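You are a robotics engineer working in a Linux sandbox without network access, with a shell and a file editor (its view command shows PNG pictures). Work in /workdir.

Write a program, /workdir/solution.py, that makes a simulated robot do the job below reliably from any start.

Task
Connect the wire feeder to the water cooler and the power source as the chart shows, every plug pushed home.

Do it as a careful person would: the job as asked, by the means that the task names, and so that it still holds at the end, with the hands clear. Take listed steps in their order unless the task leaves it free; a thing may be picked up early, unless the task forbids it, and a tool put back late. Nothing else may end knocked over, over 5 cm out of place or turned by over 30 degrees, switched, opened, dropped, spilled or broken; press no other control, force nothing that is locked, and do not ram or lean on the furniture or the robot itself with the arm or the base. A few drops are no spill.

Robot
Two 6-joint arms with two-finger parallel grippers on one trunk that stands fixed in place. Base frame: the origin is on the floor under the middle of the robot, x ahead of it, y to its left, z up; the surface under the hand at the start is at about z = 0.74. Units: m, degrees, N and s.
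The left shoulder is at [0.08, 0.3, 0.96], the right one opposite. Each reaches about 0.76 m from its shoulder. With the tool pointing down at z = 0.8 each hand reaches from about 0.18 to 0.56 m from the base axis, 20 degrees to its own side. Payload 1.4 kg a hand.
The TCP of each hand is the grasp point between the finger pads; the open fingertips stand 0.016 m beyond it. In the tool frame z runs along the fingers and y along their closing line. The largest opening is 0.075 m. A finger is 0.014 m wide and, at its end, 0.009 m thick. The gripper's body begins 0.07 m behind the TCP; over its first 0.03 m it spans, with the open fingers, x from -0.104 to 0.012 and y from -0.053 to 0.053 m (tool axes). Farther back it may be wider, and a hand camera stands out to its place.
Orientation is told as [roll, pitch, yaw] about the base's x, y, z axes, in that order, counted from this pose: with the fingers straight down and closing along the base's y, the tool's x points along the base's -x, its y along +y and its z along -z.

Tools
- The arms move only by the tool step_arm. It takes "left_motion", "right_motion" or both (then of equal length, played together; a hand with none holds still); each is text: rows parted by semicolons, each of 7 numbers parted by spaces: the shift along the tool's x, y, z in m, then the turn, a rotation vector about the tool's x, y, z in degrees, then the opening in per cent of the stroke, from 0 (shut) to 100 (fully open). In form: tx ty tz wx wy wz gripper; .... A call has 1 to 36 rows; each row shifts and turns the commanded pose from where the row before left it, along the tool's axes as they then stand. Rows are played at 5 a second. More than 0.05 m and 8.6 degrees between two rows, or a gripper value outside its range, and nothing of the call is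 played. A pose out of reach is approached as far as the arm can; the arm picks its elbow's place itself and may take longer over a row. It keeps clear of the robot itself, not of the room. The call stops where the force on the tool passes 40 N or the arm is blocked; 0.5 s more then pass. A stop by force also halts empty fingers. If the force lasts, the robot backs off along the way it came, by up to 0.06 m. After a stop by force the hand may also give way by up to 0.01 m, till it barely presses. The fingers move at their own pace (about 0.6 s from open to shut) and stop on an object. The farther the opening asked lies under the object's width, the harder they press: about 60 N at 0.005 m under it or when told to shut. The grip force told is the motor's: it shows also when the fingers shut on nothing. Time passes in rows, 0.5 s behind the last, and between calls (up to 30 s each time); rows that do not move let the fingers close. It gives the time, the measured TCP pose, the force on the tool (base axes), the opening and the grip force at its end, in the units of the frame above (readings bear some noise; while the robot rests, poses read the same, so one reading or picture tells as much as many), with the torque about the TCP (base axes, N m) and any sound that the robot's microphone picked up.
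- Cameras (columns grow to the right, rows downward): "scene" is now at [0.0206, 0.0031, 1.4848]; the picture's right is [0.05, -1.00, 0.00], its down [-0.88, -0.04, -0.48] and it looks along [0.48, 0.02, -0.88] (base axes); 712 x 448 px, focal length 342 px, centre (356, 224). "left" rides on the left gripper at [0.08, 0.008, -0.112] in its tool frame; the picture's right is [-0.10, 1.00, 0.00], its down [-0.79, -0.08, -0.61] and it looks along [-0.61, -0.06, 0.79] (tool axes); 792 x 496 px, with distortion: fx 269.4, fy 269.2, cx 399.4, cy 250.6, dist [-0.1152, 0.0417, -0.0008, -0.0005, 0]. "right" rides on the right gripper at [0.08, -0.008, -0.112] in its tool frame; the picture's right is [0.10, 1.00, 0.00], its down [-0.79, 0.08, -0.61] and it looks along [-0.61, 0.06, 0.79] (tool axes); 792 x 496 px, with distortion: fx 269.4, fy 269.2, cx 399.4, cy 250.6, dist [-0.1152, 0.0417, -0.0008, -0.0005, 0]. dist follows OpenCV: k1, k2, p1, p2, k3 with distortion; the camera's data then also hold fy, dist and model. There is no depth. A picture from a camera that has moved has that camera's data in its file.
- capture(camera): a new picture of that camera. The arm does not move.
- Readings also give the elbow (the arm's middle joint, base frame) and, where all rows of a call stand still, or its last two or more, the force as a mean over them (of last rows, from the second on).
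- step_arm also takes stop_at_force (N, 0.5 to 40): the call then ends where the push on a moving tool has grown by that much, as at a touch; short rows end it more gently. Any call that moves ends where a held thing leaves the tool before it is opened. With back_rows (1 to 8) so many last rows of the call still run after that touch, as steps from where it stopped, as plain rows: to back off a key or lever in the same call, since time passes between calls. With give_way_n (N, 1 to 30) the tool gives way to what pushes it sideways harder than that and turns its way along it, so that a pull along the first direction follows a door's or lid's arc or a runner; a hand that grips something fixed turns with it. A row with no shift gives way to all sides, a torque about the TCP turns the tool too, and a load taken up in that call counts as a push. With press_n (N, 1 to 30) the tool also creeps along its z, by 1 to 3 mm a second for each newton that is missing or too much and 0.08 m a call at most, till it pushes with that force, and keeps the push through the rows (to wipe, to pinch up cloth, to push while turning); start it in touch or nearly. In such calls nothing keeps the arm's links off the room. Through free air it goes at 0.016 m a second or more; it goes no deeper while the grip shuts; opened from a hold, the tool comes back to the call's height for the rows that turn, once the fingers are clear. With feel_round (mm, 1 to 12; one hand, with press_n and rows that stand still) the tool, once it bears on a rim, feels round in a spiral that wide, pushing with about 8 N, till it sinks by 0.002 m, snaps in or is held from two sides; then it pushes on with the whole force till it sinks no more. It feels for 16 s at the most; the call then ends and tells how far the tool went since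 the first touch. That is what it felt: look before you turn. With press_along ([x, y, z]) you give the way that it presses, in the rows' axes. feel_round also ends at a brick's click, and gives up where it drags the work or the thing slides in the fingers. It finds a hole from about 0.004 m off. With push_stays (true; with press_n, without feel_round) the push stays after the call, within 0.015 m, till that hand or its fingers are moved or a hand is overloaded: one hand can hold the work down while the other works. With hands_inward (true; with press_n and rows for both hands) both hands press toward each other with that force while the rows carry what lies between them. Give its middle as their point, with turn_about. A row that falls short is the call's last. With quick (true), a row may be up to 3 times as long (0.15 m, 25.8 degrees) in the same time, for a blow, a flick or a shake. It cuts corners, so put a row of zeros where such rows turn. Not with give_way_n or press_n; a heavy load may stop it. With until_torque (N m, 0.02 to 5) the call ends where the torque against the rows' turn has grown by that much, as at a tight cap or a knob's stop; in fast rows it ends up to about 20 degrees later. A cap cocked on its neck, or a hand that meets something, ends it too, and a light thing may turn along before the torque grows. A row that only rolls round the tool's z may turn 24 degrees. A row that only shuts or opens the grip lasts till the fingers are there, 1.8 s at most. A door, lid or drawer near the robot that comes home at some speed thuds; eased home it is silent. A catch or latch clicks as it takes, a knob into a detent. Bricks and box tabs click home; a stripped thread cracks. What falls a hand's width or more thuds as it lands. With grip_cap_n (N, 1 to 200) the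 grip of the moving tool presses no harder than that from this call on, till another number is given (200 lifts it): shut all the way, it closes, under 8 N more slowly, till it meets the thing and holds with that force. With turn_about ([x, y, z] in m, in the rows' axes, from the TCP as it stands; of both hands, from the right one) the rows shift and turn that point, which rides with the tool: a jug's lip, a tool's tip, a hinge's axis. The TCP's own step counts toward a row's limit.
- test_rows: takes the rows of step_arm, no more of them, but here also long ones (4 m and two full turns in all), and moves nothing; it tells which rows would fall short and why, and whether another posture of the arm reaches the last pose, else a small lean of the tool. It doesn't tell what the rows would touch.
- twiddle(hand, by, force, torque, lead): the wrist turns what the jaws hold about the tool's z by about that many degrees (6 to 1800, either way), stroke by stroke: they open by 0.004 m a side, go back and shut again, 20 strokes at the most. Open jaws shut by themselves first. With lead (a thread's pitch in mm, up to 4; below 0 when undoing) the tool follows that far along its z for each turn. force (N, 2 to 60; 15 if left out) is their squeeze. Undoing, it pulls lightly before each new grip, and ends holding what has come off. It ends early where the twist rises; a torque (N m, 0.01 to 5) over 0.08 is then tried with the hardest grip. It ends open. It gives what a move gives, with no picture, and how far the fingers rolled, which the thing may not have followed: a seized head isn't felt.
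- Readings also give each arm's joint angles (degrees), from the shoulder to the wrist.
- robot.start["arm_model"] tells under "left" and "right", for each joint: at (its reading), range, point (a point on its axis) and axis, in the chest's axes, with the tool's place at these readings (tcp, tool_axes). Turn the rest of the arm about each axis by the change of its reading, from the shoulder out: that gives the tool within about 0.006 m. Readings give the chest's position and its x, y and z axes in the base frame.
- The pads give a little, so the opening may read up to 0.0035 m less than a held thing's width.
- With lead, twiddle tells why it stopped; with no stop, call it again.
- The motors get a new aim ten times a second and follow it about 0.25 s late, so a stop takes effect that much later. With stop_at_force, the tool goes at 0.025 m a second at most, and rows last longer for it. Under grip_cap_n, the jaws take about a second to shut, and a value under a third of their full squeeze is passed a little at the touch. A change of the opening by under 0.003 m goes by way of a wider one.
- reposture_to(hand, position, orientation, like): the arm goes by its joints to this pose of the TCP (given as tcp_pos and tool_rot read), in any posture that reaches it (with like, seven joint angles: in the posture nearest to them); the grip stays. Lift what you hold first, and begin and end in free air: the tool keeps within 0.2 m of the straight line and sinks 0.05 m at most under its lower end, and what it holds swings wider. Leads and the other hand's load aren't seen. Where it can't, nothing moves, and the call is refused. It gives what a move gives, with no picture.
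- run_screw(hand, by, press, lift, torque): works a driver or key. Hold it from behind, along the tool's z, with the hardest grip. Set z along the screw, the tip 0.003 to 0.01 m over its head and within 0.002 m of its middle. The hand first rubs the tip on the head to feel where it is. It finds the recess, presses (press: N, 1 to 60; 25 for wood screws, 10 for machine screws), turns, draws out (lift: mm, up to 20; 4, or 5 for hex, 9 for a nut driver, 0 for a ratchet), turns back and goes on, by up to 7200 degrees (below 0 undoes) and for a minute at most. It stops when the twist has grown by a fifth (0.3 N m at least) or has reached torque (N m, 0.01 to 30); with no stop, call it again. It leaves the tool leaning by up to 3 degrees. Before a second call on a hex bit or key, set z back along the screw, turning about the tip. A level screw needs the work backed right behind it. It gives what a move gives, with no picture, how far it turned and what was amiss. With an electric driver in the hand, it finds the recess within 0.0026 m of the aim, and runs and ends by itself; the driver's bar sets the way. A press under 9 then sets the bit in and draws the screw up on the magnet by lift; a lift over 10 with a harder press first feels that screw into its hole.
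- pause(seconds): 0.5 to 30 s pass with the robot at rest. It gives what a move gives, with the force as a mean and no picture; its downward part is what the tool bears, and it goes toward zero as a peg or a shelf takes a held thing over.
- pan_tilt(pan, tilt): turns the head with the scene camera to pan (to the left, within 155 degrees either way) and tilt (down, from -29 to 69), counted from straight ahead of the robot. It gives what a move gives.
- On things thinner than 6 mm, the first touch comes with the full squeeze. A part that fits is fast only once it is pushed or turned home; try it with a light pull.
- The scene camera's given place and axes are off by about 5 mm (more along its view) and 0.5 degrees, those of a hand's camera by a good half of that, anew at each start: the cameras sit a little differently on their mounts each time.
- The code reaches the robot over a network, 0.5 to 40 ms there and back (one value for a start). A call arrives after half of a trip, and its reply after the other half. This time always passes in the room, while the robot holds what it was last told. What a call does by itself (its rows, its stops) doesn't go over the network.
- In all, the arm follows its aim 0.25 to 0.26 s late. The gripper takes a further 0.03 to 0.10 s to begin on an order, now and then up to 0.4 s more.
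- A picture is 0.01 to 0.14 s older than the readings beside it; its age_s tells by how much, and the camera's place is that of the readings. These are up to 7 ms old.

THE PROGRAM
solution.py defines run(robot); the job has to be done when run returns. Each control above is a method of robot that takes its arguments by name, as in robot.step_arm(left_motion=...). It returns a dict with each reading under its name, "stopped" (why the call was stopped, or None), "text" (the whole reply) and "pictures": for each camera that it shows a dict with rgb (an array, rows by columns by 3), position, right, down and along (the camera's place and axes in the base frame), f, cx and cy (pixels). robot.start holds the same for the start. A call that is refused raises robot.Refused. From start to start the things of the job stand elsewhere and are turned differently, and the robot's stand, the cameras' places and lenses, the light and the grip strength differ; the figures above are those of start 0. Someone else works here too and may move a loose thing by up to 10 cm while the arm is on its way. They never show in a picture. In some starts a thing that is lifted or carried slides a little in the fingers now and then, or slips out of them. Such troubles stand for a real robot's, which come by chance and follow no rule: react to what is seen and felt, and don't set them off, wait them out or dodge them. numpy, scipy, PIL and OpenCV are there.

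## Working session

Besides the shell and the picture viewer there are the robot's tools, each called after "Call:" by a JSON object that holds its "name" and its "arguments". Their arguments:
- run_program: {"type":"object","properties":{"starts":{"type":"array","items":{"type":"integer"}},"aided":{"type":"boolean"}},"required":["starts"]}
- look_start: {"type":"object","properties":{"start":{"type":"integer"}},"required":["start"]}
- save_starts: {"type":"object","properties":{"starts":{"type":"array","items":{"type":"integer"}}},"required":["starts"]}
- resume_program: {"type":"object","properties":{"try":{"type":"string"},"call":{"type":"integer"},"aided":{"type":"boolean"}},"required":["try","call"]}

Start 0 reads:
time_s: 0.0
left_tcp_pos: [0.3071, 0.2997, 0.8851]
left_tool_rot: [-0.1, 0.0, -0.1]
left_contact_force: [0.4, 0.2, 1.0]
left_ft_torque: [0.04, 0.01, -0.02]
left_opening: 0.075
left_grasp_force: 0.0
left_joint angles: [0.0, 8.3, 0.0, 117.8, 53.9, 89.9, -0.1]
left_elbow: [0.1165, 0.3023, 1.2173]
right_tcp_pos: [0.307, -0.3004, 0.8842]
right_tool_rot: [-0.1, 0.1, 0.3]
right_contact_force: [-0.1, 0.3, 0.4]
right_ft_torque: [0.01, -0.02, -0.01]
right_opening: 0.0752
right_grasp_force: 0.1
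right_joint angles: [0.1, 8.4, 0.0, 117.9, 53.8, 90.1, -0.3]
right_elbow: [0.1202, -0.298, 1.2228]
chest position: [-0.0, -0.0002, 0.96]
chest axes: [[1.0, 0.0, 0.0], [0.0, 1.0, 0.0], [0.0, 0.0, 1.0]]
head pan, tilt: [2.7, 61.4]
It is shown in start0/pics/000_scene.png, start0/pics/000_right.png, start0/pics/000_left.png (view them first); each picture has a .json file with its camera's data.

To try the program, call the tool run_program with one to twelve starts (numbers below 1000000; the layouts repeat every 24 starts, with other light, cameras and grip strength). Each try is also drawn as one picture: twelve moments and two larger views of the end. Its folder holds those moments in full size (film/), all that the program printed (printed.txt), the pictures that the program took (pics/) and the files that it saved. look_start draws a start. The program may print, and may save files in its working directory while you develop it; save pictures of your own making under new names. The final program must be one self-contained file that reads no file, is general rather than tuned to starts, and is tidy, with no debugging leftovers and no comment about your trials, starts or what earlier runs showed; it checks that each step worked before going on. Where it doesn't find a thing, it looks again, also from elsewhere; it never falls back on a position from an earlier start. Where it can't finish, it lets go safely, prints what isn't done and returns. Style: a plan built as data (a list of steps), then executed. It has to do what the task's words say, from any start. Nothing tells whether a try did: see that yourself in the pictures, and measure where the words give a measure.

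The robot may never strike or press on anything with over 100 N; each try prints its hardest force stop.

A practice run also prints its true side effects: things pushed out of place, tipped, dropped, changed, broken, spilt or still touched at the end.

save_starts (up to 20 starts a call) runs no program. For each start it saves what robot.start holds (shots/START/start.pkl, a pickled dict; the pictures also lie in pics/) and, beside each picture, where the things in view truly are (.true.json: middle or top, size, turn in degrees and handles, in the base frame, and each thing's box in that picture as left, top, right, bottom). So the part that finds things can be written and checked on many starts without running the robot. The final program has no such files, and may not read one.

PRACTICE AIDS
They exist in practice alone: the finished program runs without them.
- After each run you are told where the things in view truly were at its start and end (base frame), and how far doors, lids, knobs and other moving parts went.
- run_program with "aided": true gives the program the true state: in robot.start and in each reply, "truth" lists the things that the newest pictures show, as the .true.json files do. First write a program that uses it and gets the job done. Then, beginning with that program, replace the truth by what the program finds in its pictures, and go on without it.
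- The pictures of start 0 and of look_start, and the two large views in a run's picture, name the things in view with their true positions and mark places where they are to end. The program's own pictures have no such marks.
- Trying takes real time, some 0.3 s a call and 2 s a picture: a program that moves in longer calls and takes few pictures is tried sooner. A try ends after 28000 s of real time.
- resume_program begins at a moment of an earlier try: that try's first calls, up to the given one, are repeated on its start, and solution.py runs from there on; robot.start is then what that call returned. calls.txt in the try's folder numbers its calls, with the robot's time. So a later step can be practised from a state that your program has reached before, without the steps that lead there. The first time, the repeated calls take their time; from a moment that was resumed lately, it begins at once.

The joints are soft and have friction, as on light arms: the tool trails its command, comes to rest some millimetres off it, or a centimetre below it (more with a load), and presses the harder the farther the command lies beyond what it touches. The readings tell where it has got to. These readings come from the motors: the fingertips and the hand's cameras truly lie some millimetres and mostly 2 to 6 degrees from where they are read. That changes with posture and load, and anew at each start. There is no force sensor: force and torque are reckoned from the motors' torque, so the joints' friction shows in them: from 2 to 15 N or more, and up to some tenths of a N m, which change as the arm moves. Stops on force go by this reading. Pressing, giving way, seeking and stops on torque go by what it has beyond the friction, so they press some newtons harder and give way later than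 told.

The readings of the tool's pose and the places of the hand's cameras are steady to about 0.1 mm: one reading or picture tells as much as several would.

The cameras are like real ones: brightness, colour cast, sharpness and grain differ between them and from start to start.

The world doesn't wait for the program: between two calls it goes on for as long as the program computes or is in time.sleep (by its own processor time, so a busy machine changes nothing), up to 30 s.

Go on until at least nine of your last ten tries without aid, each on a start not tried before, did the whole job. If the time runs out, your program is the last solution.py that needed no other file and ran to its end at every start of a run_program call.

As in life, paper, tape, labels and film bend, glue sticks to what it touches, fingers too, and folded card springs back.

```bash
cd /workdir && ls -laR . | head -50 && cat start0/pics/*.json && nproc && free -g && python3 -c "import cv2, scipy, numpy; print(cv2.__version__, scipy.__version__, numpy.__version__)"
```

```text
.:
total 16
drwxr-xr-x  4 agent agent 4096 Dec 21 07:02 .
drwxr-xr-x 22 root  root  4096 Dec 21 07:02 ..
drwxr-xr-x  2 agent agent 4096 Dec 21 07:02 pics
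drwxr-xr-x  3 agent agent 4096 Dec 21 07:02 start0

./pics:
total 8
drwxr-xr-x 2 agent agent 4096 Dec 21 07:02 .
drwxr-xr-x 4 agent agent 4096 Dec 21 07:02 ..

./start0:
total 12
drwxr-xr-x 3 agent agent 4096 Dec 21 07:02 .
drwxr-xr-x 4 agent agent 4096 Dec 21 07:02 ..
drwxr-xr-x 2 agent agent 4096 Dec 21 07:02 pics

./start0/pics:
total 1372
drwxr-xr-x 2 agent agent   4096 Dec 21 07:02 .
drwxr-xr-x 3 agent agent   4096 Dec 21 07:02 ..
-rw-r--r-- 1 agent agent    279 Jan  1  1970 000_left.json
-rw-r--r-- 1 agent agent 456176 Jan  1  1970 000_left.png
-rw-r--r-- 1 agent agent    279 Jan  1  1970 000_right.json
-rw-r--r-- 1 agent agent 482888 Jan  1  1970 000_right.png
-rw-r--r-- 1 agent agent    197 Jan  1  1970 000_scene.json
-rw-r--r-- 1 agent agent 439790 Jan  1  1970 000_scene.png
{"position": [0.2267, 0.3076, 0.9982], "right": [0.1006, 0.9949, -0.0036], "down": [0.7881, -0.0775, 0.6107], "along": [0.6073, -0.0643, -0.7919], "f": 269.4, "cx": 399.4, "cy": 250.6, "fy": 269.2, "dist": [-0.1152, 0.0417, -0.0008, -0.0005, 0], "model": "radial", "age_s": 0.03}{"position": [0.2267, -0.3073, 0.9961], "right": [-0.1016, 0.9948, -0.0027], "down": [0.7888, 0.0823, 0.6093], "along": [0.6063, 0.0598, -0.793], "f": 269.4, "cx": 399.4, "cy": 250.6, "fy": 269.2, "dist": [-0.1152, 0.0417, -0.0008, -0.0005, 0], "model": "radial", "age_s": 0.039}{"position": [0.0206, 0.0031, 1.4848], "right": [0.0472, -0.9989, 0.0], "down": [-0.8771, -0.0415, -0.4785], "along": [0.478, 0.0226, -0.8781], "f": 342.1, "cx": 356.0, "cy": 224.0, "age_s": 0.043}2
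               total        used        free      shared  buff/cache   available
Mem:               3           0           3           0           0           3
Swap:              0           0           0
4.12.0 1.16.1 2.3.5
```

View /workdir/start0/pics/000_scene.png

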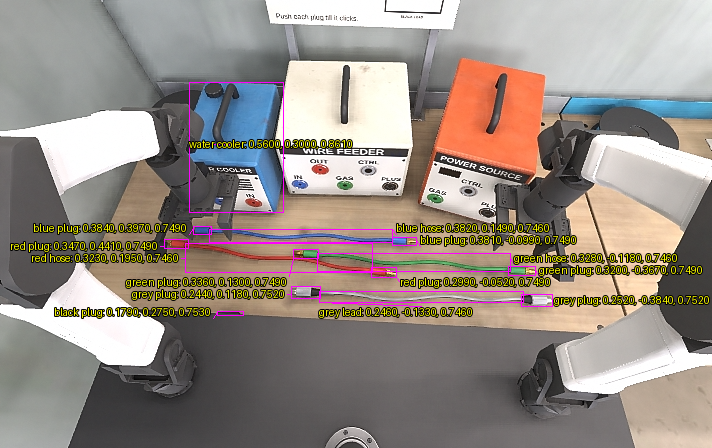

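View /workdir/start0/pics/000_right.png

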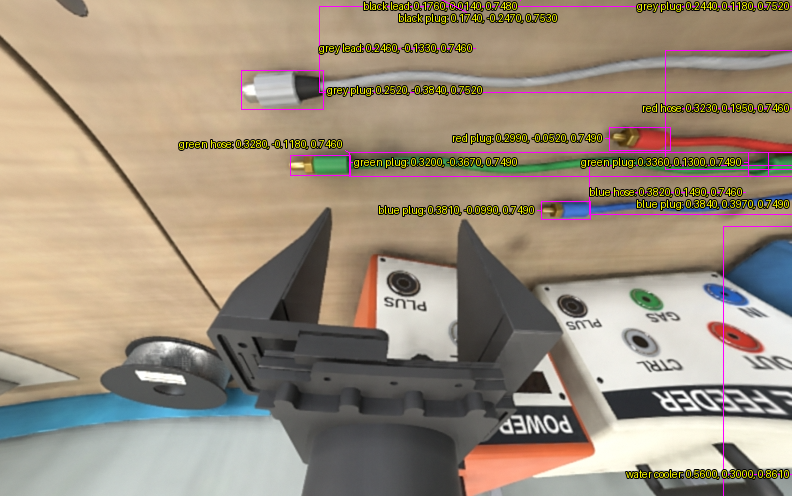

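View /workdir/start0/pics/000_left.png

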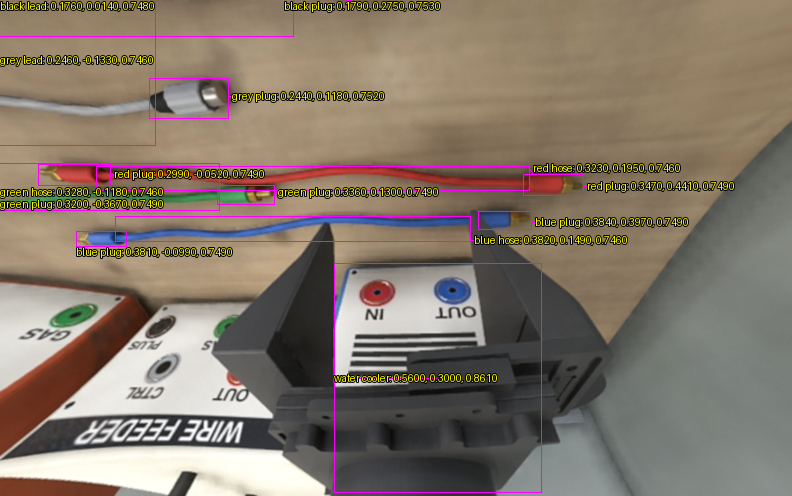

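Call:
{"name": "save_starts", "arguments": {"starts": [0,1,2,3,4,5,6,7,8,9,10,11]}}

```text
shots/0: start.pkl, pics/000_scene.true.json, pics/000_right.true.json, pics/000_left.true.json
shots/1: start.pkl, pics/000_scene.true.json, pics/000_right.true.json, pics/000_left.true.json
shots/2: start.pkl, pics/000_scene.true.json, pics/000_right.true.json, pics/000_left.true.json
shots/3: start.pkl, pics/000_scene.true.json, pics/000_right.true.json, pics/000_left.true.json
shots/4: start.pkl, pics/000_scene.true.json, pics/000_right.true.json, pics/000_left.true.json
shots/5: start.pkl, pics/000_scene.true.json, pics/000_right.true.json, pics/000_left.true.json
shots/6: start.pkl, pics/000_scene.true.json, pics/000_right.true.json, pics/000_left.true.json
shots/7: start.pkl, pics/000_scene.true.json, pics/000_right.true.json, pics/000_left.true.json
shots/8: start.pkl, pics/000_scene.true.json, pics/000_right.true.json, pics/000_left.true.json
shots/9: start.pkl, pics/000_scene.true.json, pics/000_right.true.json, pics/000_left.true.json
shots/10: start.pkl, pics/000_scene.true.json, pics/000_right.true.json, pics/000_left.true.json
shots/11: start.pkl, pics/000_scene.true.json, pics/000_right.true.json, pics/000_left.true.json
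```

Call:
{"name": "look_start", "arguments": {"start": 1}}

```text
time_s: 0.0
left_tcp_pos: [0.3059, 0.3005, 0.8864]
left_tool_rot: [0.2, 0.5, -0.1]
left_contact_force: [0.5, 0.5, 0.4]
left_ft_torque: [0.02, 0.01, 0.0]
left_opening: 0.0751
left_grasp_force: 0.0
left_joint angles: [0.0, 8.3, 0.0, 117.6, 54.6, 90.2, 0.0]
left_elbow: [0.1163, 0.3017, 1.2194]
right_tcp_pos: [0.3061, -0.301, 0.8839]
right_tool_rot: [-0.3, 0.6, 0.1]
right_contact_force: [0.1, 0.3, 0.2]
right_ft_torque: [-0.01, 0.02, 0.02]
right_opening: 0.075
right_grasp_force: 0.1
right_joint angles: [0.0, 8.6, 0.0, 117.8, 54.2, 90.3, -0.1]
right_elbow: [0.1177, -0.2974, 1.2209]
chest position: [0.0, 0.0001, 0.96]
chest axes: [[1.0, 0.0, 0.0], [0.0, 1.0, 0.0], [0.0, 0.0, 1.0]]
head pan, tilt: [-2.8, 58.4]
pictures: runs/002_start1/pics/000_scene.png, runs/002_start1/pics/000_right.png, runs/002_start1/pics/000_left.png
```

```bash
cd /workdir && ls shots/0 shots/0/pics runs/002_start1 && cat shots/0/pics/000_scene.true.json && echo && python3 -c "
import pickle
d=pickle.load(open('shots/0/start.pkl','rb'))
for k,v in d.items():
    if k=='pictures':
        for c,p in v.items(): print(c,{a:(b if a!='rgb' else b.shape) for a,b in p.items()})
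    else: print(k,repr(v))
"
```

```text
runs/002_start1:
pics

shots/0:
pics
start.pkl

shots/0/pics:
000_left.json
000_left.png
000_left.true.json
000_right.json
000_right.png
000_right.true.json
000_scene.json
000_scene.png
000_scene.true.json
{"time_s": 0.0, "things": [{"name": "blue hose", "centre": [0.382, 0.149, 0.746], "corners": [[0.381, -0.073, 0.749], [0.381, -0.073, 0.749], [0.384, 0.371, 0.749], [0.384, 0.371, 0.749]], "top_z": 0.749, "box": [209, 229, 392, 242]}, {"name": "blue plug", "centre": [0.384, 0.397, 0.749], "size": [0.018, 0.018, 0.056], "yaw": 178.0, "tilt": 90, "foot_top_z": [0.74, 0.758], "box": [193, 226, 211, 234]}, {"name": "blue plug", "centre": [0.381, -0.099, 0.749], "size": [0.018, 0.018, 0.056], "yaw": 176.0, "tilt": 90, "foot_top_z": [0.74, 0.758], "box": [392, 237, 416, 245]}, {"name": "red hose", "centre": [0.323, 0.195, 0.746], "corners": [[0.302, -0.026, 0.749], [0.344, 0.416, 0.749], [0.344, 0.416, 0.749], [0.302, -0.026, 0.749]], "top_z": 0.749, "box": [185, 243, 372, 272]}, {"name": "red plug", "centre": [0.347, 0.441, 0.749], "size": [0.018, 0.018, 0.056], "yaw": 172.0, "tilt": 90, "foot_top_z": [0.74, 0.758], "box": [164, 239, 188, 248]}, {"name": "red plug", "centre": [0.299, -0.052, 0.749], "size": [0.018, 0.018, 0.056], "yaw": 173.0, "tilt": 90, "foot_top_z": [0.74, 0.758], "box": [371, 267, 396, 277]}, {"name": "green hose", "centre": [0.328, -0.118, 0.746], "corners": [[0.321, -0.34, 0.749], [0.335, 0.104, 0.749], [0.335, 0.104, 0.749], [0.321, -0.34, 0.749]], "top_z": 0.749, "box": [317, 253, 510, 271]}, {"name": "green plug", "centre": [0.336, 0.13, 0.749], "size": [0.018, 0.018, 0.057], "yaw": 177.0, "tilt": 90, "foot_top_z": [0.74, 0.758], "box": [293, 249, 318, 258]}, {"name": "green plug", "centre": [0.32, -0.367,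 0.749], "size": [0.018, 0.018, 0.057], "yaw": 174.0, "tilt": 90, "foot_top_z": [0.74, 0.758], "box": [508, 266, 535, 275]}, {"name": "grey lead", "centre": [0.246, -0.133, 0.746], "corners": [[0.252, -0.355, 0.752], [0.252, -0.355, 0.752], [0.244, 0.089, 0.752], [0.244, 0.089, 0.752]], "top_z": 0.752, "box": [319, 291, 523, 302]}, {"name": "grey plug", "centre": [0.244, 0.118, 0.752], "size": [0.024, 0.024, 0.062], "yaw": -179.0, "tilt": 90, "foot_top_z": [0.738, 0.766], "box": [291, 286, 320, 298]}, {"name": "grey plug", "centre": [0.252, -0.384, 0.752], "size": [0.024, 0.024, 0.062], "yaw": 1.0, "tilt": 90, "foot_top_z": [0.738, 0.766], "box": [521, 294, 552, 306]}, {"name": "black lead", "centre": [0.176, 0.014, 0.748], "corners": [[0.174, -0.208, 0.753], [0.174, -0.208, 0.753], [0.178, 0.236, 0.753], [0.178, 0.236, 0.753]], "top_z": 0.753}, {"name": "black plug", "centre": [0.179, 0.275, 0.753], "size": [0.026, 0.026, 0.082], "yaw": -1.0, "tilt": 90, "foot_top_z": [0.74, 0.766], "box": [217, 311, 243, 315]}, {"name": "black plug", "centre": [0.174, -0.247, 0.753], "size": [0.026, 0.026, 0.082], "yaw": 180.0, "tilt": 90, "foot_top_z": [0.74, 0.766]}, {"name": "water cooler", "centre": [0.56, 0.3, 0.861], "size": [0.17, 0.24, 0.243], "yaw": -90.0, "tilt": 0, "foot_top_z": [0.74, 0.983], "handles": [[0.56, 0.3, 0.972]], "box": [189, 82, 283, 212]}]}
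stopped None
text 'time_s: 0.0\nleft_tcp_pos: [0.3071, 0.2997, 0.8851]\nleft_tool_rot: [-0.1, 0.0, -0.1]\nleft_contact_force: [0.4, 0.2, 1.0]\nleft_ft_torque: [0.04, 0.01, -0.02]\nleft_opening: 0.075\nleft_grasp_force: 0.0\nleft_joint angles: [0.0, 8.3, 0.0, 117.8, 53.9, 89.9, -0.1]\nleft_elbow: [0.1165, 0.3023, 1.2173]\nright_tcp_pos: [0.307, -0.3004, 0.8842]\nright_tool_rot: [-0.1, 0.1, 0.3]\nright_contact_force: [-0.1, 0.3, 0.4]\nright_ft_torque: [0.01, -0.02, -0.01]\nright_opening: 0.0752\nright_grasp_force: 0.1\nright_joint angles: [0.1, 8.4, 0.0, 117.9, 53.8, 90.1, -0.3]\nright_elbow: [0.1202, -0.298, 1.2228]\nchest position: [-0.0, -0.0002, 0.96]\nchest axes: [[1.0, 0.0, 0.0], [0.0, 1.0, 0.0], [0.0, 0.0, 1.0]]\nhead pan, tilt: [2.7, 61.4]'
time_s 0.0
left_tcp_pos [0.3071, 0.2997, 0.8851]
left_tool_rot [-0.1, 0.0, -0.1]
left_contact_force [0.4, 0.2, 1.0]
left_ft_torque [0.04, 0.01, -0.02]
left_opening 0.075
left_grasp_force 0.0
left_joint angles [0.0, 8.3, 0.0, 117.8, 53.9, 89.9, -0.1]
left_elbow [0.1165, 0.3023, 1.2173]
right_tcp_pos [0.307, -0.3004, 0.8842]
right_tool_rot [-0.1, 0.1, 0.3]
right_contact_force [-0.1, 0.3, 0.4]
right_ft_torque [0.01, -0.02, -0.01]
right_opening 0.0752
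right_grasp_force 0.1
right_joint angles [0.1, 8.4, 0.0, 117.9, 53.8, 90.1, -0.3]
right_elbow [0.1202, -0.298, 1.2228]
chest position [-0.0, -0.0002, 0.96]
chest axes [[1.0, 0.0, 0.0], [0.0, 1.0, 0.0], [0.0, 0.0, 1.0]]
head pan, tilt [2.7, 61.4]
scene {'position': array([0.0206, 0.0031, 1.4848]), 'right': array([ 0.0472, -0.9989,  0.    ]), 'down': array([-0.8771, -0.0415, -0.4785]), 'along': array([ 0.478 ,  0.0226, -0.8781]), 'f': 342.1, 'cx': 356.0, 'cy': 224.0, 'age_s': 0.043, 'rgb': (448, 712, 3)}
right {'position': array([ 0.2267, -0.3073,  0.9961]), 'right': array([-0.1016,  0.9948, -0.0027]), 'down': array([0.7888, 0.0823, 0.6093]), 'along': array([ 0.6063,  0.0598, -0.793 ]), 'f': 269.4, 'cx': 399.4, 'cy': 250.6, 'fy': 269.2, 'dist': array([-0.1152,  0.0417, -0.0008, -0.0005,  0.    ]), 'model': 'radial', 'age_s': 0.039, 'rgb': (496, 792, 3)}
left {'position': array([0.2267, 0.3076, 0.9982]), 'right': array([ 0.1006,  0.9949, -0.0036]), 'down': array([ 0.7881, -0.0775,  0.6107]), 'along': array([ 0.6073, -0.0643, -0.7919]), 'f': 269.4, 'cx': 399.4, 'cy': 250.6, 'fy': 269.2, 'dist': array([-0.1152,  0.0417, -0.0008, -0.0005,  0.    ]), 'model': 'radial', 'age_s': 0.03, 'rgb': (496, 792, 3)}
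arm_model {'left': {'at': [-0.02, 8.27, 0.0, 117.84, 53.94, 89.86, -0.14], 'range': [[-148.0, 173.0], [-88.0, 118.0], [0.0, 0.0], [2.0, 175.0], [-88.0, 88.0], [2.0, 178.0], [-118.0, 118.0]], 'point': [[0.06, 0.3, -0.0409], [0.08, 0.3, 0.0], [0.08, 0.3, 0.0], [0.118, 0.3, 0.2613], [0.3513, 0.3001, 0.1654], [0.3907, 0.3001, 0.0913], [0.3512, 0.3, 0.0561]], 'axis': [[0.0, 0.0, -1.0], [-0.0003, 1.0, 0.0], [0.0, 0.0, 0.0], [-0.0003, 1.0, 0.0], [-0.0003, 1.0, 0.0], [1.0, 0.0003, -0.0007], [0.0007, 0.0024, 1.0]], 'slides': [False, False, False, False, False, False, False], 'tcp': [0.3071, 0.2998, -0.0749], 'tool_axes': [[-1.0, 0.0022, 0.0007], [0.0022, 1.0, -0.0024], [-0.0007, -0.0024, -1.0]]}, 'right': {'at': [0.06, 8.39, 0.0, 117.9, 53.83, 90.11, -0.26], 'range': [[-148.0, 173.0], [-88.0, 118.0], [0.0, 0.0], [2.0, 175.0], [-88.0, 88.0], [2.0, 178.0], [-118.0, 118.0]], 'point': [[0.06, -0.3, -0.0409], [0.08, -0.3, 0.0], [0.08, -0.3, 0.0], [0.1185, -0.2999, 0.2612], [0.3515, -0.2997, 0.1645], [0.3909, -0.2997, 0.0904], [0.3513, -0.2998, 0.0552]], 'axis': [[0.0, 0.0, 1.0], [-0.001, 1.0, 0.0], [0.0, 0.0, 0.0], [-0.001, 1.0, 0.0], [-0.001, 1.0, 0.0], [-1.0, -0.001, 0.0021], [-0.0021, -0.002, -1.0]], 'slides': [False, False, False, False, False, False, False], 'tcp': [0.307, -0.3003, -0.0757], 'tool_axes': [[-1.0, -0.0055, 0.0021], [-0.0055, 1.0, -0.002], [-0.0021, -0.002, -1.0]]}}
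```

```bash
cd /workdir && mkdir -p dev && python3 -c "
import pickle, numpy as np
from PIL import Image
ims=[pickle.load(open(f'shots/{i}/start.pkl','rb'))['pictures']['scene']['rgb'] for i in range(12)]
for k in range(2):
    s=ims[6*k:6*k+6]
    g=np.vstack([np.hstack(s[0:2]),np.hstack(s[2:4]),np.hstack(s[4:6])])
    Image.fromarray(g).save(f'dev/grid{k}.png')
"
```

```text
(no output)
```

View /workdir/dev/grid0.png

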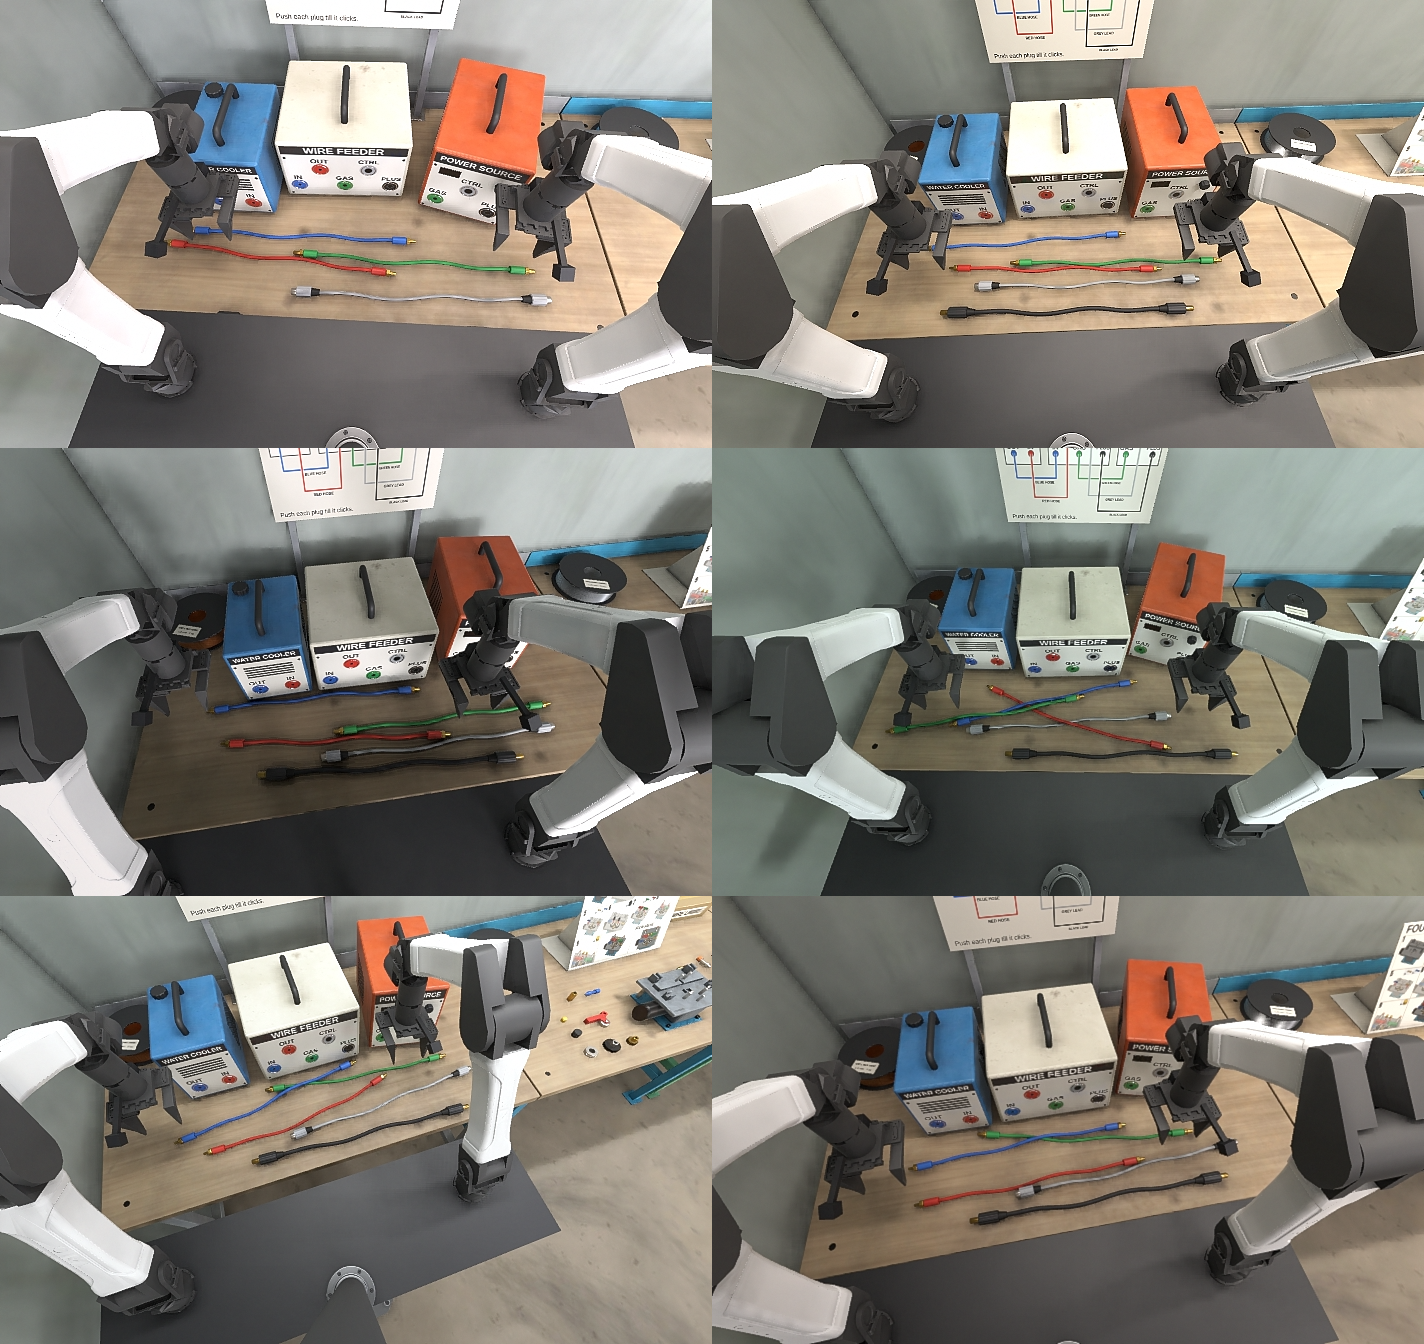

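View /workdir/dev/grid1.png

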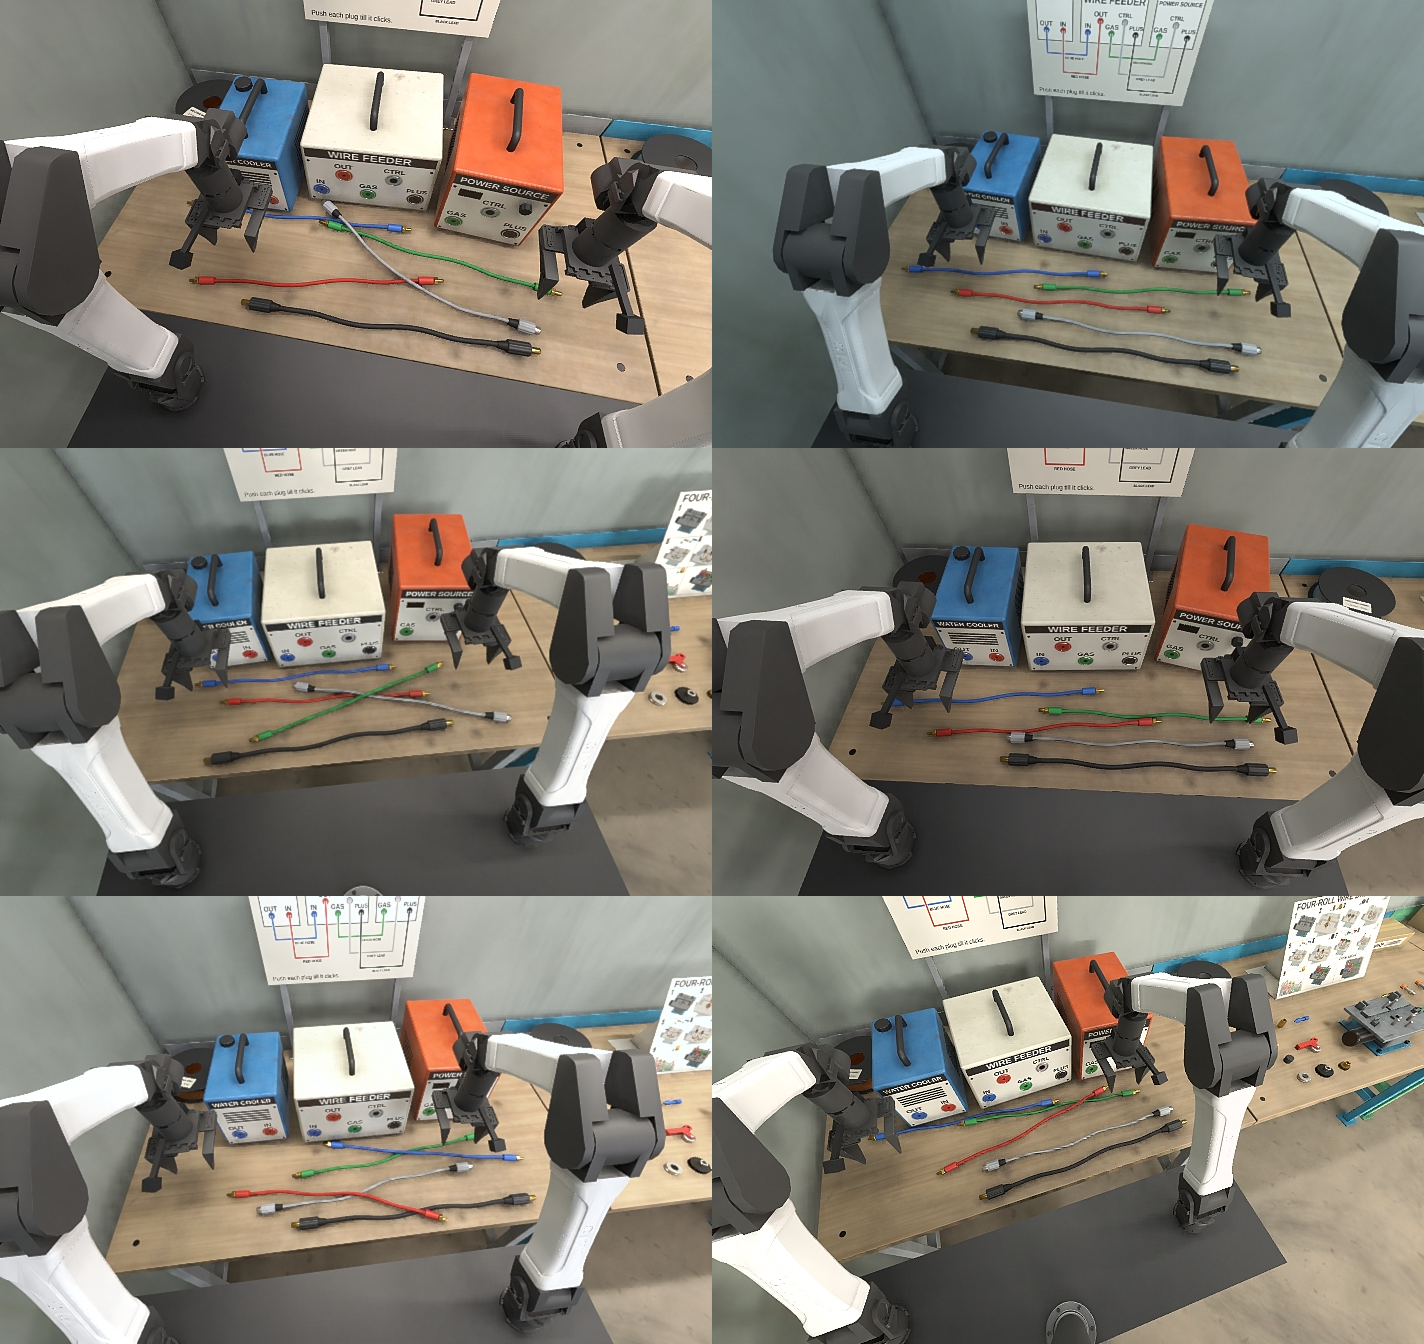

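Call:
{"name": "save_starts", "arguments": {"starts": [12,13,14,15,16,17,18,19,20,21,22,23]}}

```text
shots/12: start.pkl, pics/000_scene.true.json, pics/000_right.true.json, pics/000_left.true.json
shots/13: start.pkl, pics/000_scene.true.json, pics/000_right.true.json, pics/000_left.true.json
shots/14: start.pkl, pics/000_scene.true.json, pics/000_right.true.json, pics/000_left.true.json
shots/15: start.pkl, pics/000_scene.true.json, pics/000_right.true.json, pics/000_left.true.json
shots/16: start.pkl, pics/000_scene.true.json, pics/000_right.true.json, pics/000_left.true.json
shots/17: start.pkl, pics/000_scene.true.json, pics/000_right.true.json, pics/000_left.true.json
shots/18: start.pkl, pics/000_scene.true.json, pics/000_right.true.json, pics/000_left.true.json
shots/19: start.pkl, pics/000_scene.true.json, pics/000_right.true.json, pics/000_left.true.json
shots/20: start.pkl, pics/000_scene.true.json, pics/000_right.true.json, pics/000_left.true.json
shots/21: start.pkl, pics/000_scene.true.json, pics/000_right.true.json, pics/000_left.true.json
shots/22: start.pkl, pics/000_scene.true.json, pics/000_right.true.json, pics/000_left.true.json
shots/23: start.pkl, pics/000_scene.true.json, pics/000_right.true.json, pics/000_left.true.json
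```

```bash
cd /workdir && python3 -c "
import json,pickle,glob
for i in range(24):
    seen={}
    for c in ['scene','left','right']:
        try: t=json.load(open(f'shots/{i}/pics/000_{c}.true.json'))
        except: continue
        for th in t['things']:
            seen[(th['name'],tuple(th['centre']))]=th
    d=pickle.load(open(f'shots/{i}/start.pkl','rb'))
    print(i, d['head pan, tilt'], d['pictures']['scene']['f'], d['pictures']['left']['f'], d['left_tcp_pos'])
    for k,th in seen.items():
        if 'plug' in th['name'] or not ('hose' in th['name'] or 'lead' in th['name']):
            print('    ',th['name'],th['centre'],th.get('yaw'),th.get('tilt'), end=';')
    print()
"
```

```text
0 [2.7, 61.4] 342.1 269.4 [0.3071, 0.2997, 0.8851]
     blue plug [0.384, 0.397, 0.749] 178.0 90;     blue plug [0.381, -0.099, 0.749] 176.0 90;     red plug [0.347, 0.441, 0.749] 172.0 90;     red plug [0.299, -0.052, 0.749] 173.0 90;     green plug [0.336, 0.13, 0.749] 177.0 90;     green plug [0.32, -0.367, 0.749] 174.0 90;     grey plug [0.244, 0.118, 0.752] -179.0 90;     grey plug [0.252, -0.384, 0.752] 1.0 90;     black plug [0.179, 0.275, 0.753] -1.0 90;     black plug [0.174, -0.247, 0.753] 180.0 90;     water cooler [0.56, 0.3, 0.861] -90.0 0;
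1 [-2.8, 58.4] 302.1 269.4 [0.3059, 0.3005, 0.8864]
     blue plug [0.42, 0.352, 0.749] -179.0 90;     blue plug [0.441, -0.144, 0.749] 178.0 90;     red plug [0.358, 0.274, 0.749] 175.0 90;     red plug [0.334, -0.221, 0.749] 176.0 90;     green plug [0.366, 0.115, 0.749] 8.0 90;     green plug [0.351, -0.382, 0.749] 178.0 90;     grey plug [0.305, 0.197, 0.752] 180.0 90;     grey plug [0.301, -0.305, 0.752] 0.0 90;     black plug [0.241, 0.26, 0.753] -2.0 90;     black plug [0.229, -0.261, 0.753] 179.0 90;     water cooler [0.61, 0.25, 0.861] -90.0 0;
2 [-8.4, 55.8] 322.8 269.4 [0.3995, 0.3006, 0.8845]
     blue plug [0.466, 0.29, 0.749] 2.0 90;     blue plug [0.449, -0.205, 0.749] 176.0 90;     red plug [0.368, 0.247, 0.749] 169.0 90;     red plug [0.316, -0.247, 0.749] 172.0 90;     green plug [0.361, -0.025, 0.749] 174.0 90;     green plug [0.357, -0.522, 0.749] 178.0 90;     grey plug [0.3, 0.007, 0.752] 180.0 90;     grey plug [0.295, -0.495, 0.752] 0.0 90;     black plug [0.278, 0.142, 0.753] -5.0 90;     black plug [0.238, -0.379, 0.753] 176.0 90;     water cooler [0.602, 0.133, 0.861] -89.0 0;
3 [0.8, 58.2] 286.4 269.4 [0.3077, 0.3009, 0.8845]
     blue plug [0.316, 0.299, 0.75] -160.0 92;     blue plug [0.45, -0.179, 0.749] 11.0 90;     red plug [0.422, 0.218, 0.749] 154.0 90;     red plug [0.258, -0.248, 0.749] -13.0 90;     green plug [0.294, 0.467, 0.749] -167.0 90;     green plug [0.398, -0.019, 0.749] 15.0 90;     grey plug [0.297, 0.244, 0.752] -173.0 90;     grey plug [0.343, -0.256, 0.752] 4.0 90;     black plug [0.232, 0.121, 0.753] -179.0 90;     black plug [0.238, -0.401, 0.753] 1.0 90;     water cooler [0.61, 0.25, 0.861] -90.0 0;
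4 [-18.3, 64.9] 296.7 269.4 [0.3994, 0.2998, 0.8849]
     blue plug [0.424, 0.312, 0.749] 7.0 90;     blue plug [0.517, -0.175, 0.749] -163.0 86;     red plug [0.367, 0.242, 0.749] 0.0 90;     red plug [0.439, -0.246, 0.749] -161.0 90;     green plug [0.503, 0.052, 0.749] 173.0 90;     green plug [0.458, -0.443, 0.749] -2.0 90;     grey plug [0.343, 0.013, 0.752] -176.0 90;     grey plug [0.384, -0.488, 0.752] 5.0 90;     black plug [0.301, 0.112, 0.753] -3.0 90;     black plug [0.275, -0.41, 0.753] 177.0 90;     water cooler [0.66, 0.2, 0.861] -90.0 0;
5 [-10.5, 58.8] 329.8 269.4 [0.308, 0.3006, 0.8845]
     blue plug [0.403, 0.284, 0.749] 4.0 90;     blue plug [0.428, -0.211, 0.749] -179.0 90;     red plug [0.308, 0.265, 0.749] 177.0 90;     red plug [0.325, -0.231, 0.749] -180.0 90;     green plug [0.462, 0.116, 0.749] 165.0 90;     green plug [0.38, -0.373, 0.749] 176.0 90;     grey plug [0.293, 0.034, 0.752] -176.0 90;     grey plug [0.326, -0.467, 0.752] 4.0 90;     black plug [0.248, 0.127, 0.753] 0.0 90;     black plug [0.248, -0.395, 0.753] -180.0 90;     water cooler [0.607, 0.188, 0.861] -91.0 0;
6 [10.4, 58.7] 362.9 269.4 [0.3063, 0.3003, 0.8875]
     blue plug [0.459, 0.489, 0.749] 4.0 90;     blue plug [0.478, -0.007, 0.749] -178.0 90;     red plug [0.271, 0.399, 0.749] -171.0 90;     red plug [0.359, -0.089, 0.749] 10.0 90;     green plug [0.459, 0.156, 0.749] 168.0 90;     green plug [0.382, -0.336, 0.749] -8.0 90;     grey plug [0.5, 0.162, 0.753] 145.0 86;     grey plug [0.293, -0.28, 0.752] -9.0 90;     black plug [0.24, 0.255, 0.753] 0.0 90;     black plug [0.248, -0.267, 0.753] -179.0 90;     water cooler [0.594, 0.341, 0.861] -89.0 0;
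7 [8.2, 50.8] 326.6 269.4 [0.3992, 0.2998, 0.8853]
     blue plug [0.426, 0.488, 0.749] 180.0 90;     blue plug [0.484, -0.005, 0.749] -175.0 90;     red plug [0.379, 0.333, 0.749] 177.0 90;     red plug [0.404, -0.162, 0.749] -179.0 90;     green plug [0.425, 0.127, 0.749] -179.0 90;     green plug [0.483, -0.367, 0.749] -175.0 90;     grey plug [0.345, 0.147, 0.752] 179.0 90;     grey plug [0.337, -0.355, 0.752] -1.0 90;     black plug [0.287, 0.235, 0.753] 0.0 90;     black plug [0.288, -0.288, 0.753] -180.0 90;     water cooler [0.679, 0.292, 0.861] -93.0 0;
8 [-6.1, 57.6] 318.8 269.4 [0.3993, 0.3004, 0.8851]
     blue plug [0.488, 0.372, 0.749] 178.0 90;     blue plug [0.491, -0.124, 0.749] 177.0 90;     red plug [0.425, 0.297, 0.749] -3.0 90;     red plug [0.4, -0.198, 0.749] 176.0 90;     green plug [0.321, 0.212, 0.749] 16.0 90;     green plug [0.48, -0.258, 0.749] -158.0 90;     grey plug [0.448, 0.106, 0.752] -16.0 90;     grey plug [0.314, -0.379, 0.752] 166.0 90;     black plug [0.275, 0.299, 0.753] 3.0 90;     black plug [0.308, -0.222, 0.753] -176.0 90;     water cooler [0.658, 0.29, 0.861] -86.0 0;
9 [2.3, 58.4] 339.7 269.4 [0.3075, 0.3009, 0.8845]
     blue plug [0.375, 0.458, 0.749] -175.0 90;     blue plug [0.43, -0.035, 0.749] -178.0 90;     red plug [0.302, 0.323, 0.749] -180.0 90;     red plug [0.352, -0.17, 0.749] -176.0 90;     green plug [0.371, 0.068, 0.749] 174.0 90;     green plug [0.37, -0.429, 0.749] 178.0 90;     grey plug [0.298, 0.134, 0.752] -179.0 90;     grey plug [0.306, -0.368, 0.752] 1.0 90;     black plug [0.246, 0.13, 0.753] 0.0 90;     black plug [0.248, -0.392, 0.753] -180.0 90;     water cooler [0.61, 0.25, 0.861] -90.0 0;
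10 [-7.1, 52.8] 312.5 269.4 [0.3984, 0.2992, 0.8859]
     blue plug [0.506, -0.005, 0.749] 168.0 90;     blue plug [0.407, -0.491, 0.749] -11.0 90;     red plug [0.389, 0.243, 0.749] -3.0 90;     red plug [0.272, -0.234, 0.753] 162.0 87;     green plug [0.425, 0.08, 0.749] 5.0 90;     green plug [0.49, -0.412, 0.749] -173.0 90;     grey plug [0.341, 0.162, 0.752] -178.0 90;     grey plug [0.394, -0.336, 0.752] 0.0 90;     black plug [0.293, 0.069, 0.753] -179.0 90;     black plug [0.29, -0.453, 0.753] -180.0 90;     water cooler [0.66, 0.2, 0.861] -90.0 0;
11 [-18.9, 60.4] 292.6 269.4 [0.4003, 0.3004, 0.8848]
     blue plug [0.541, 0.373, 0.749] -4.0 90;     blue plug [0.495, -0.121, 0.749] 174.0 90;     red plug [0.381, 0.201, 0.749] -169.0 90;     red plug [0.486, -0.283, 0.749] 5.0 86;     green plug [0.506, 0.128, 0.749] 173.0 90;     green plug [0.448, -0.365, 0.749] -6.0 90;     grey plug [0.351, 0.079, 0.752] -180.0 90;     grey plug [0.354, -0.423, 0.752] 0.0 90;     black plug [0.277, 0.091, 0.753] 2.0 90;     black plug [0.3, -0.43, 0.753] -177.0 90;     water cooler [0.66, 0.2, 0.861] -90.0 0;
12 [27.6, 59.5] 362.4 269.4 [0.1597, 0.5391, 0.9741]
     blue plug [0.063, 0.555, 0.749] 56.0 90;     blue plug [0.479, 0.287, 0.759] -133.0 93;     red plug [0.155, 0.442, 0.749] 60.0 90;     red plug [0.56, 0.156, 0.749] -128.0 90;     green plug [0.399, 0.376, 0.749] -140.0 90;     green plug [0.722, -0.002, 0.749] 42.0 90;     grey plug [0.21, 0.295, 0.752] -141.0 90;     grey plug [0.547, -0.076, 0.752] 45.0 90;     black plug [0.49, 0.037, 0.753] -124.0 90;     water cooler [0.356, 0.615, 0.861] -44.0 0;     wire feeder [0.538, 0.443, 0.861] -45.0 0;
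13 [5.7, 57.5] 275.9 269.4 [0.3997, 0.2991, 0.8855]
     blue plug [0.467, 0.435, 0.749] 173.0 90;     blue plug [0.466, -0.061, 0.749] 178.0 90;     red plug [0.383, 0.355, 0.749] 173.0 90;     red plug [0.367, -0.141, 0.749] 177.0 90;     green plug [0.433, 0.161, 0.749] 169.0 90;     green plug [0.382, -0.333, 0.749] 173.0 90;     grey plug [0.324, 0.171, 0.752] -179.0 90;     grey plug [0.334, -0.331, 0.752] 1.0 90;     black plug [0.294, 0.317, 0.753] -2.0 90;     black plug [0.277, -0.205, 0.753] 178.0 90;     water cooler [0.646, 0.283, 0.861] -88.0 0;
14 [-6.1, 59.3] 320.3 269.4 [0.3078, 0.2994, 0.8849]
     blue plug [0.4, 0.317, 0.749] 176.0 90;     blue plug [0.382, -0.178, 0.749] 174.0 90;     red plug [0.285, 0.37, 0.749] 177.0 90;     red plug [0.308, -0.125, 0.749] -179.0 90;     green plug [0.413, 0.071, 0.749] 176.0 90;     green plug [0.392, -0.426, 0.749] 173.0 90;     grey plug [0.244, 0.174, 0.752] 177.0 90;     grey plug [0.217, -0.327, 0.752] -3.0 90;     black plug [0.255, 0.282, 0.753] 4.0 90;     black plug [0.296, -0.239, 0.753] -175.0 90;     water cooler [0.568, 0.288, 0.861] -90.0 0;
15 [-3.4, 55.7] 356.5 269.4 [0.3995, 0.3006, 0.8853]
     blue plug [0.385, 0.406, 0.749] 13.0 90;     blue plug [0.519, -0.071, 0.75] -149.0 86;     red plug [0.502, 0.14, 0.749] 169.0 90;     red plug [0.454, -0.353, 0.749] -1.0 90;     green plug [0.445, 0.059, 0.749] 177.0 90;     green plug [0.436, -0.438, 0.749] 173.0 90;     grey plug [0.335, 0.141, 0.752] -173.0 90;     grey plug [0.397, -0.357, 0.752] 7.0 90;     black plug [0.284, 0.069, 0.753] 1.0 90;     black plug [0.297, -0.453, 0.753] -178.0 90;     power source [0.668, -0.339, 0.871] -87.0 0;
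16 [0.1, 55.9] 363.4 269.4 [0.3993, 0.3002, 0.8842]
     blue plug [0.501, 0.235, 0.749] 171.0 90;     blue plug [0.459, -0.26, 0.749] 173.0 90;     red plug [0.347, 0.405, 0.749] 178.0 90;     red plug [0.384, -0.087, 0.75] 8.0 85;     green plug [0.418, 0.082, 0.749] 176.0 90;     green plug [0.448, -0.414, 0.749] -178.0 90;     grey plug [0.376, 0.064, 0.752] 165.0 91;     grey plug [0.349, -0.436, 0.752] 1.0 90;     black plug [0.272, 0.224, 0.753] -6.0 90;     black plug [0.281, -0.297, 0.753] -173.0 90;     water cooler [0.664, 0.189, 0.861] -90.0 0;
17 [1.0, 63.5] 290.8 269.4 [0.3078, 0.2993, 0.8848]
     blue plug [0.471, 0.46, 0.749] -6.0 90;     blue plug [0.426, -0.034, 0.749] 177.0 90;     red plug [0.39, 0.394, 0.749] 167.0 90;     red plug [0.316, -0.097, 0.749] 170.0 90;     green plug [0.383, 0.147, 0.749] 8.0 90;     green plug [0.461, -0.343, 0.749] -171.0 90;     grey plug [0.288, 0.141, 0.752] -179.0 90;     grey plug [0.296, -0.361, 0.752] 1.0 90;     black plug [0.227, 0.184, 0.753] 1.0 90;     black plug [0.243, -0.338, 0.753] -178.0 90;     power source [0.67, -0.333, 0.871] -105.0 0;
18 [-0.8, 57.3] 309.0 269.4 [0.3082, 0.3004, 0.8846]
     blue plug [0.525, 0.383, 0.749] 162.0 91;     blue plug [0.407, -0.098, 0.749] -14.0 90;     red plug [0.355, 0.232, 0.749] 176.0 90;     red plug [0.357, -0.264, 0.749] 179.0 90;     green plug [0.371, 0.1, 0.749] 179.0 90;     green plug [0.4, -0.396, 0.749] -178.0 90;     grey plug [0.271, 0.125, 0.752] -174.0 90;     grey plug [0.321, -0.374, 0.752] 6.0 90;     black plug [0.247, 0.224, 0.753] -1.0 90;     black plug [0.237, -0.298, 0.753] 179.0 90;     water cooler [0.61, 0.2, 0.861] -90.0 0;
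19 [12.0, 53.6] 301.3 269.4 [0.3085, 0.2993, 0.8849]
     blue plug [0.538, 0.572, 0.749] -12.0 90;     blue plug [0.439, 0.086, 0.749] 168.0 90;     red plug [0.329, 0.412, 0.749] -180.0 90;     red plug [0.356, -0.083, 0.749] -179.0 90;     green plug [0.357, 0.199, 0.749] -176.0 90;     green plug [0.4, -0.296, 0.749] -179.0 90;     grey plug [0.284, 0.258, 0.752] -174.0 90;     grey plug [0.332, -0.241, 0.752] 6.0 90;     black plug [0.261, 0.358, 0.753] -4.0 90;     black plug [0.23, -0.164, 0.753] 177.0 90;     power source [0.656, -0.194, 0.871] -91.0 0;
20 [1.3, 57.4] 276.0 269.4 [0.3081, 0.3006, 0.8846]
     blue plug [0.501, 0.398, 0.749] 175.0 90;     blue plug [0.462, -0.097, 0.749] -4.0 90;     red plug [0.346, 0.252, 0.749] 178.0 90;     red plug [0.353, -0.244, 0.749] 179.0 90;     green plug [0.378, 0.089, 0.749] -178.0 90;     green plug [0.411, -0.407, 0.749] 180.0 90;     grey plug [0.279, 0.147, 0.752] -176.0 90;     grey plug [0.317, -0.353, 0.752] 4.0 90;     black plug [0.232, 0.19, 0.753] 0.0 90;     black plug [0.235, -0.332, 0.753] -179.0 90;     water cooler [0.607, 0.186, 0.861] -88.0 0;
21 [-13.4, 59.5] 352.5 269.4 [0.3996, 0.3005, 0.8845]
     blue plug [0.446, 0.298, 0.749] -175.0 90;     blue plug [0.501, -0.195, 0.749] 6.0 90;     red plug [0.399, 0.371, 0.749] 1.0 90;     red plug [0.4, -0.125, 0.749] -178.0 90;     green plug [0.505, 0.023, 0.749] 171.0 86;     green plug [0.473, -0.467, 0.749] 8.0 90;     grey plug [0.324, 0.06, 0.752] -175.0 90;     grey plug [0.369, -0.441, 0.752] 5.0 90;     black plug [0.295, 0.233, 0.753] 0.0 90;     black plug [0.299, -0.289, 0.753] -179.0 90;     water cooler [0.644, 0.187, 0.861] -90.0 0;
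22 [13.6, 59.4] 271.9 269.4 [0.3081, 0.3002, 0.8842]
     blue plug [0.354, 0.416, 0.749] -170.0 90;     blue plug [0.407, -0.077, 0.749] 0.0 90;     red plug [0.3, 0.27, 0.749] -175.0 90;     red plug [0.309, -0.226, 0.749] -11.0 86;     green plug [0.365, 0.124, 0.75] -48.0 86;     green plug [0.345, -0.36, 0.749] -169.0 90;     grey plug [0.345, 0.134, 0.752] -32.0 89;     grey plug [0.164, -0.328, 0.752] 174.0 90;     black plug [0.142, 0.317, 0.753] 36.0 90;     black plug [0.448, -0.105, 0.755] -145.0 83;     water cooler [0.554, 0.294, 0.861] -91.0 0;
23 [-9.2, 50.4] 339.5 269.4 [0.399, 0.3006, 0.8855]
     blue plug [0.564, 0.352, 0.749] 170.0 90;     blue plug [0.482, -0.138, 0.749] -9.0 90;     red plug [0.425, 0.325, 0.749] 168.0 90;     red plug [0.366, -0.168, 0.749] 172.0 90;     green plug [0.435, 0.001, 0.749] -179.0 90;     green plug [0.459, -0.495, 0.749] 179.0 90;     grey plug [0.344, 0.079, 0.752] -179.0 90;     grey plug [0.353, -0.423, 0.752] 1.0 90;     black plug [0.318, 0.203, 0.753] -2.0 90;     black plug [0.301, -0.319, 0.753] 178.0 90;     water cooler [0.66, 0.15, 0.861] -90.0 0;
```

```bash
cd /workdir && python3 -c "
import pickle, numpy as np
from PIL import Image
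ims=[pickle.load(open(f'shots/{i}/start.pkl','rb'))['pictures']['scene']['rgb'] for i in range(12,24)]
for k in range(2):
    s=ims[6*k:6*k+6]
    g=np.vstack([np.hstack(s[0:2]),np.hstack(s[2:4]),np.hstack(s[4:6])])
    Image.fromarray(g).save(f'dev/grid{k+2}.png')
print(pickle.load(open(f'shots/12/start.pkl','rb'))['text'])
"
```

```text
time_s: 0.0
left_tcp_pos: [0.1597, 0.5391, 0.9741]
left_tool_rot: [0.0, -0.2, -0.5]
left_contact_force: [0.1, -0.4, -0.1]
left_ft_torque: [-0.01, -0.01, -0.04]
left_opening: 0.0749
left_grasp_force: 0.0
left_joint angles: [-59.0, 1.3, 0.0, 104.6, 74.0, 89.9, -59.6]
left_elbow: [0.0729, 0.3204, 1.2252]
right_tcp_pos: [0.3992, -0.2996, 0.8845]
right_tool_rot: [0.2, -0.2, 0.1]
right_contact_force: [-1.8, -0.7, 0.4]
right_ft_torque: [0.02, 0.0, 0.02]
right_opening: 0.0751
right_grasp_force: 0.0
right_joint angles: [0.0, 27.1, 0.0, 92.8, 60.0, 89.8, -0.1]
right_elbow: [0.199, -0.2982, 1.1928]
chest position: [0.0001, 0.0001, 0.9599]
chest axes: [[1.0, 0.0, 0.0], [0.0, 1.0, 0.0], [0.0, 0.0, 1.0]]
head pan, tilt: [27.6, 59.5]
```

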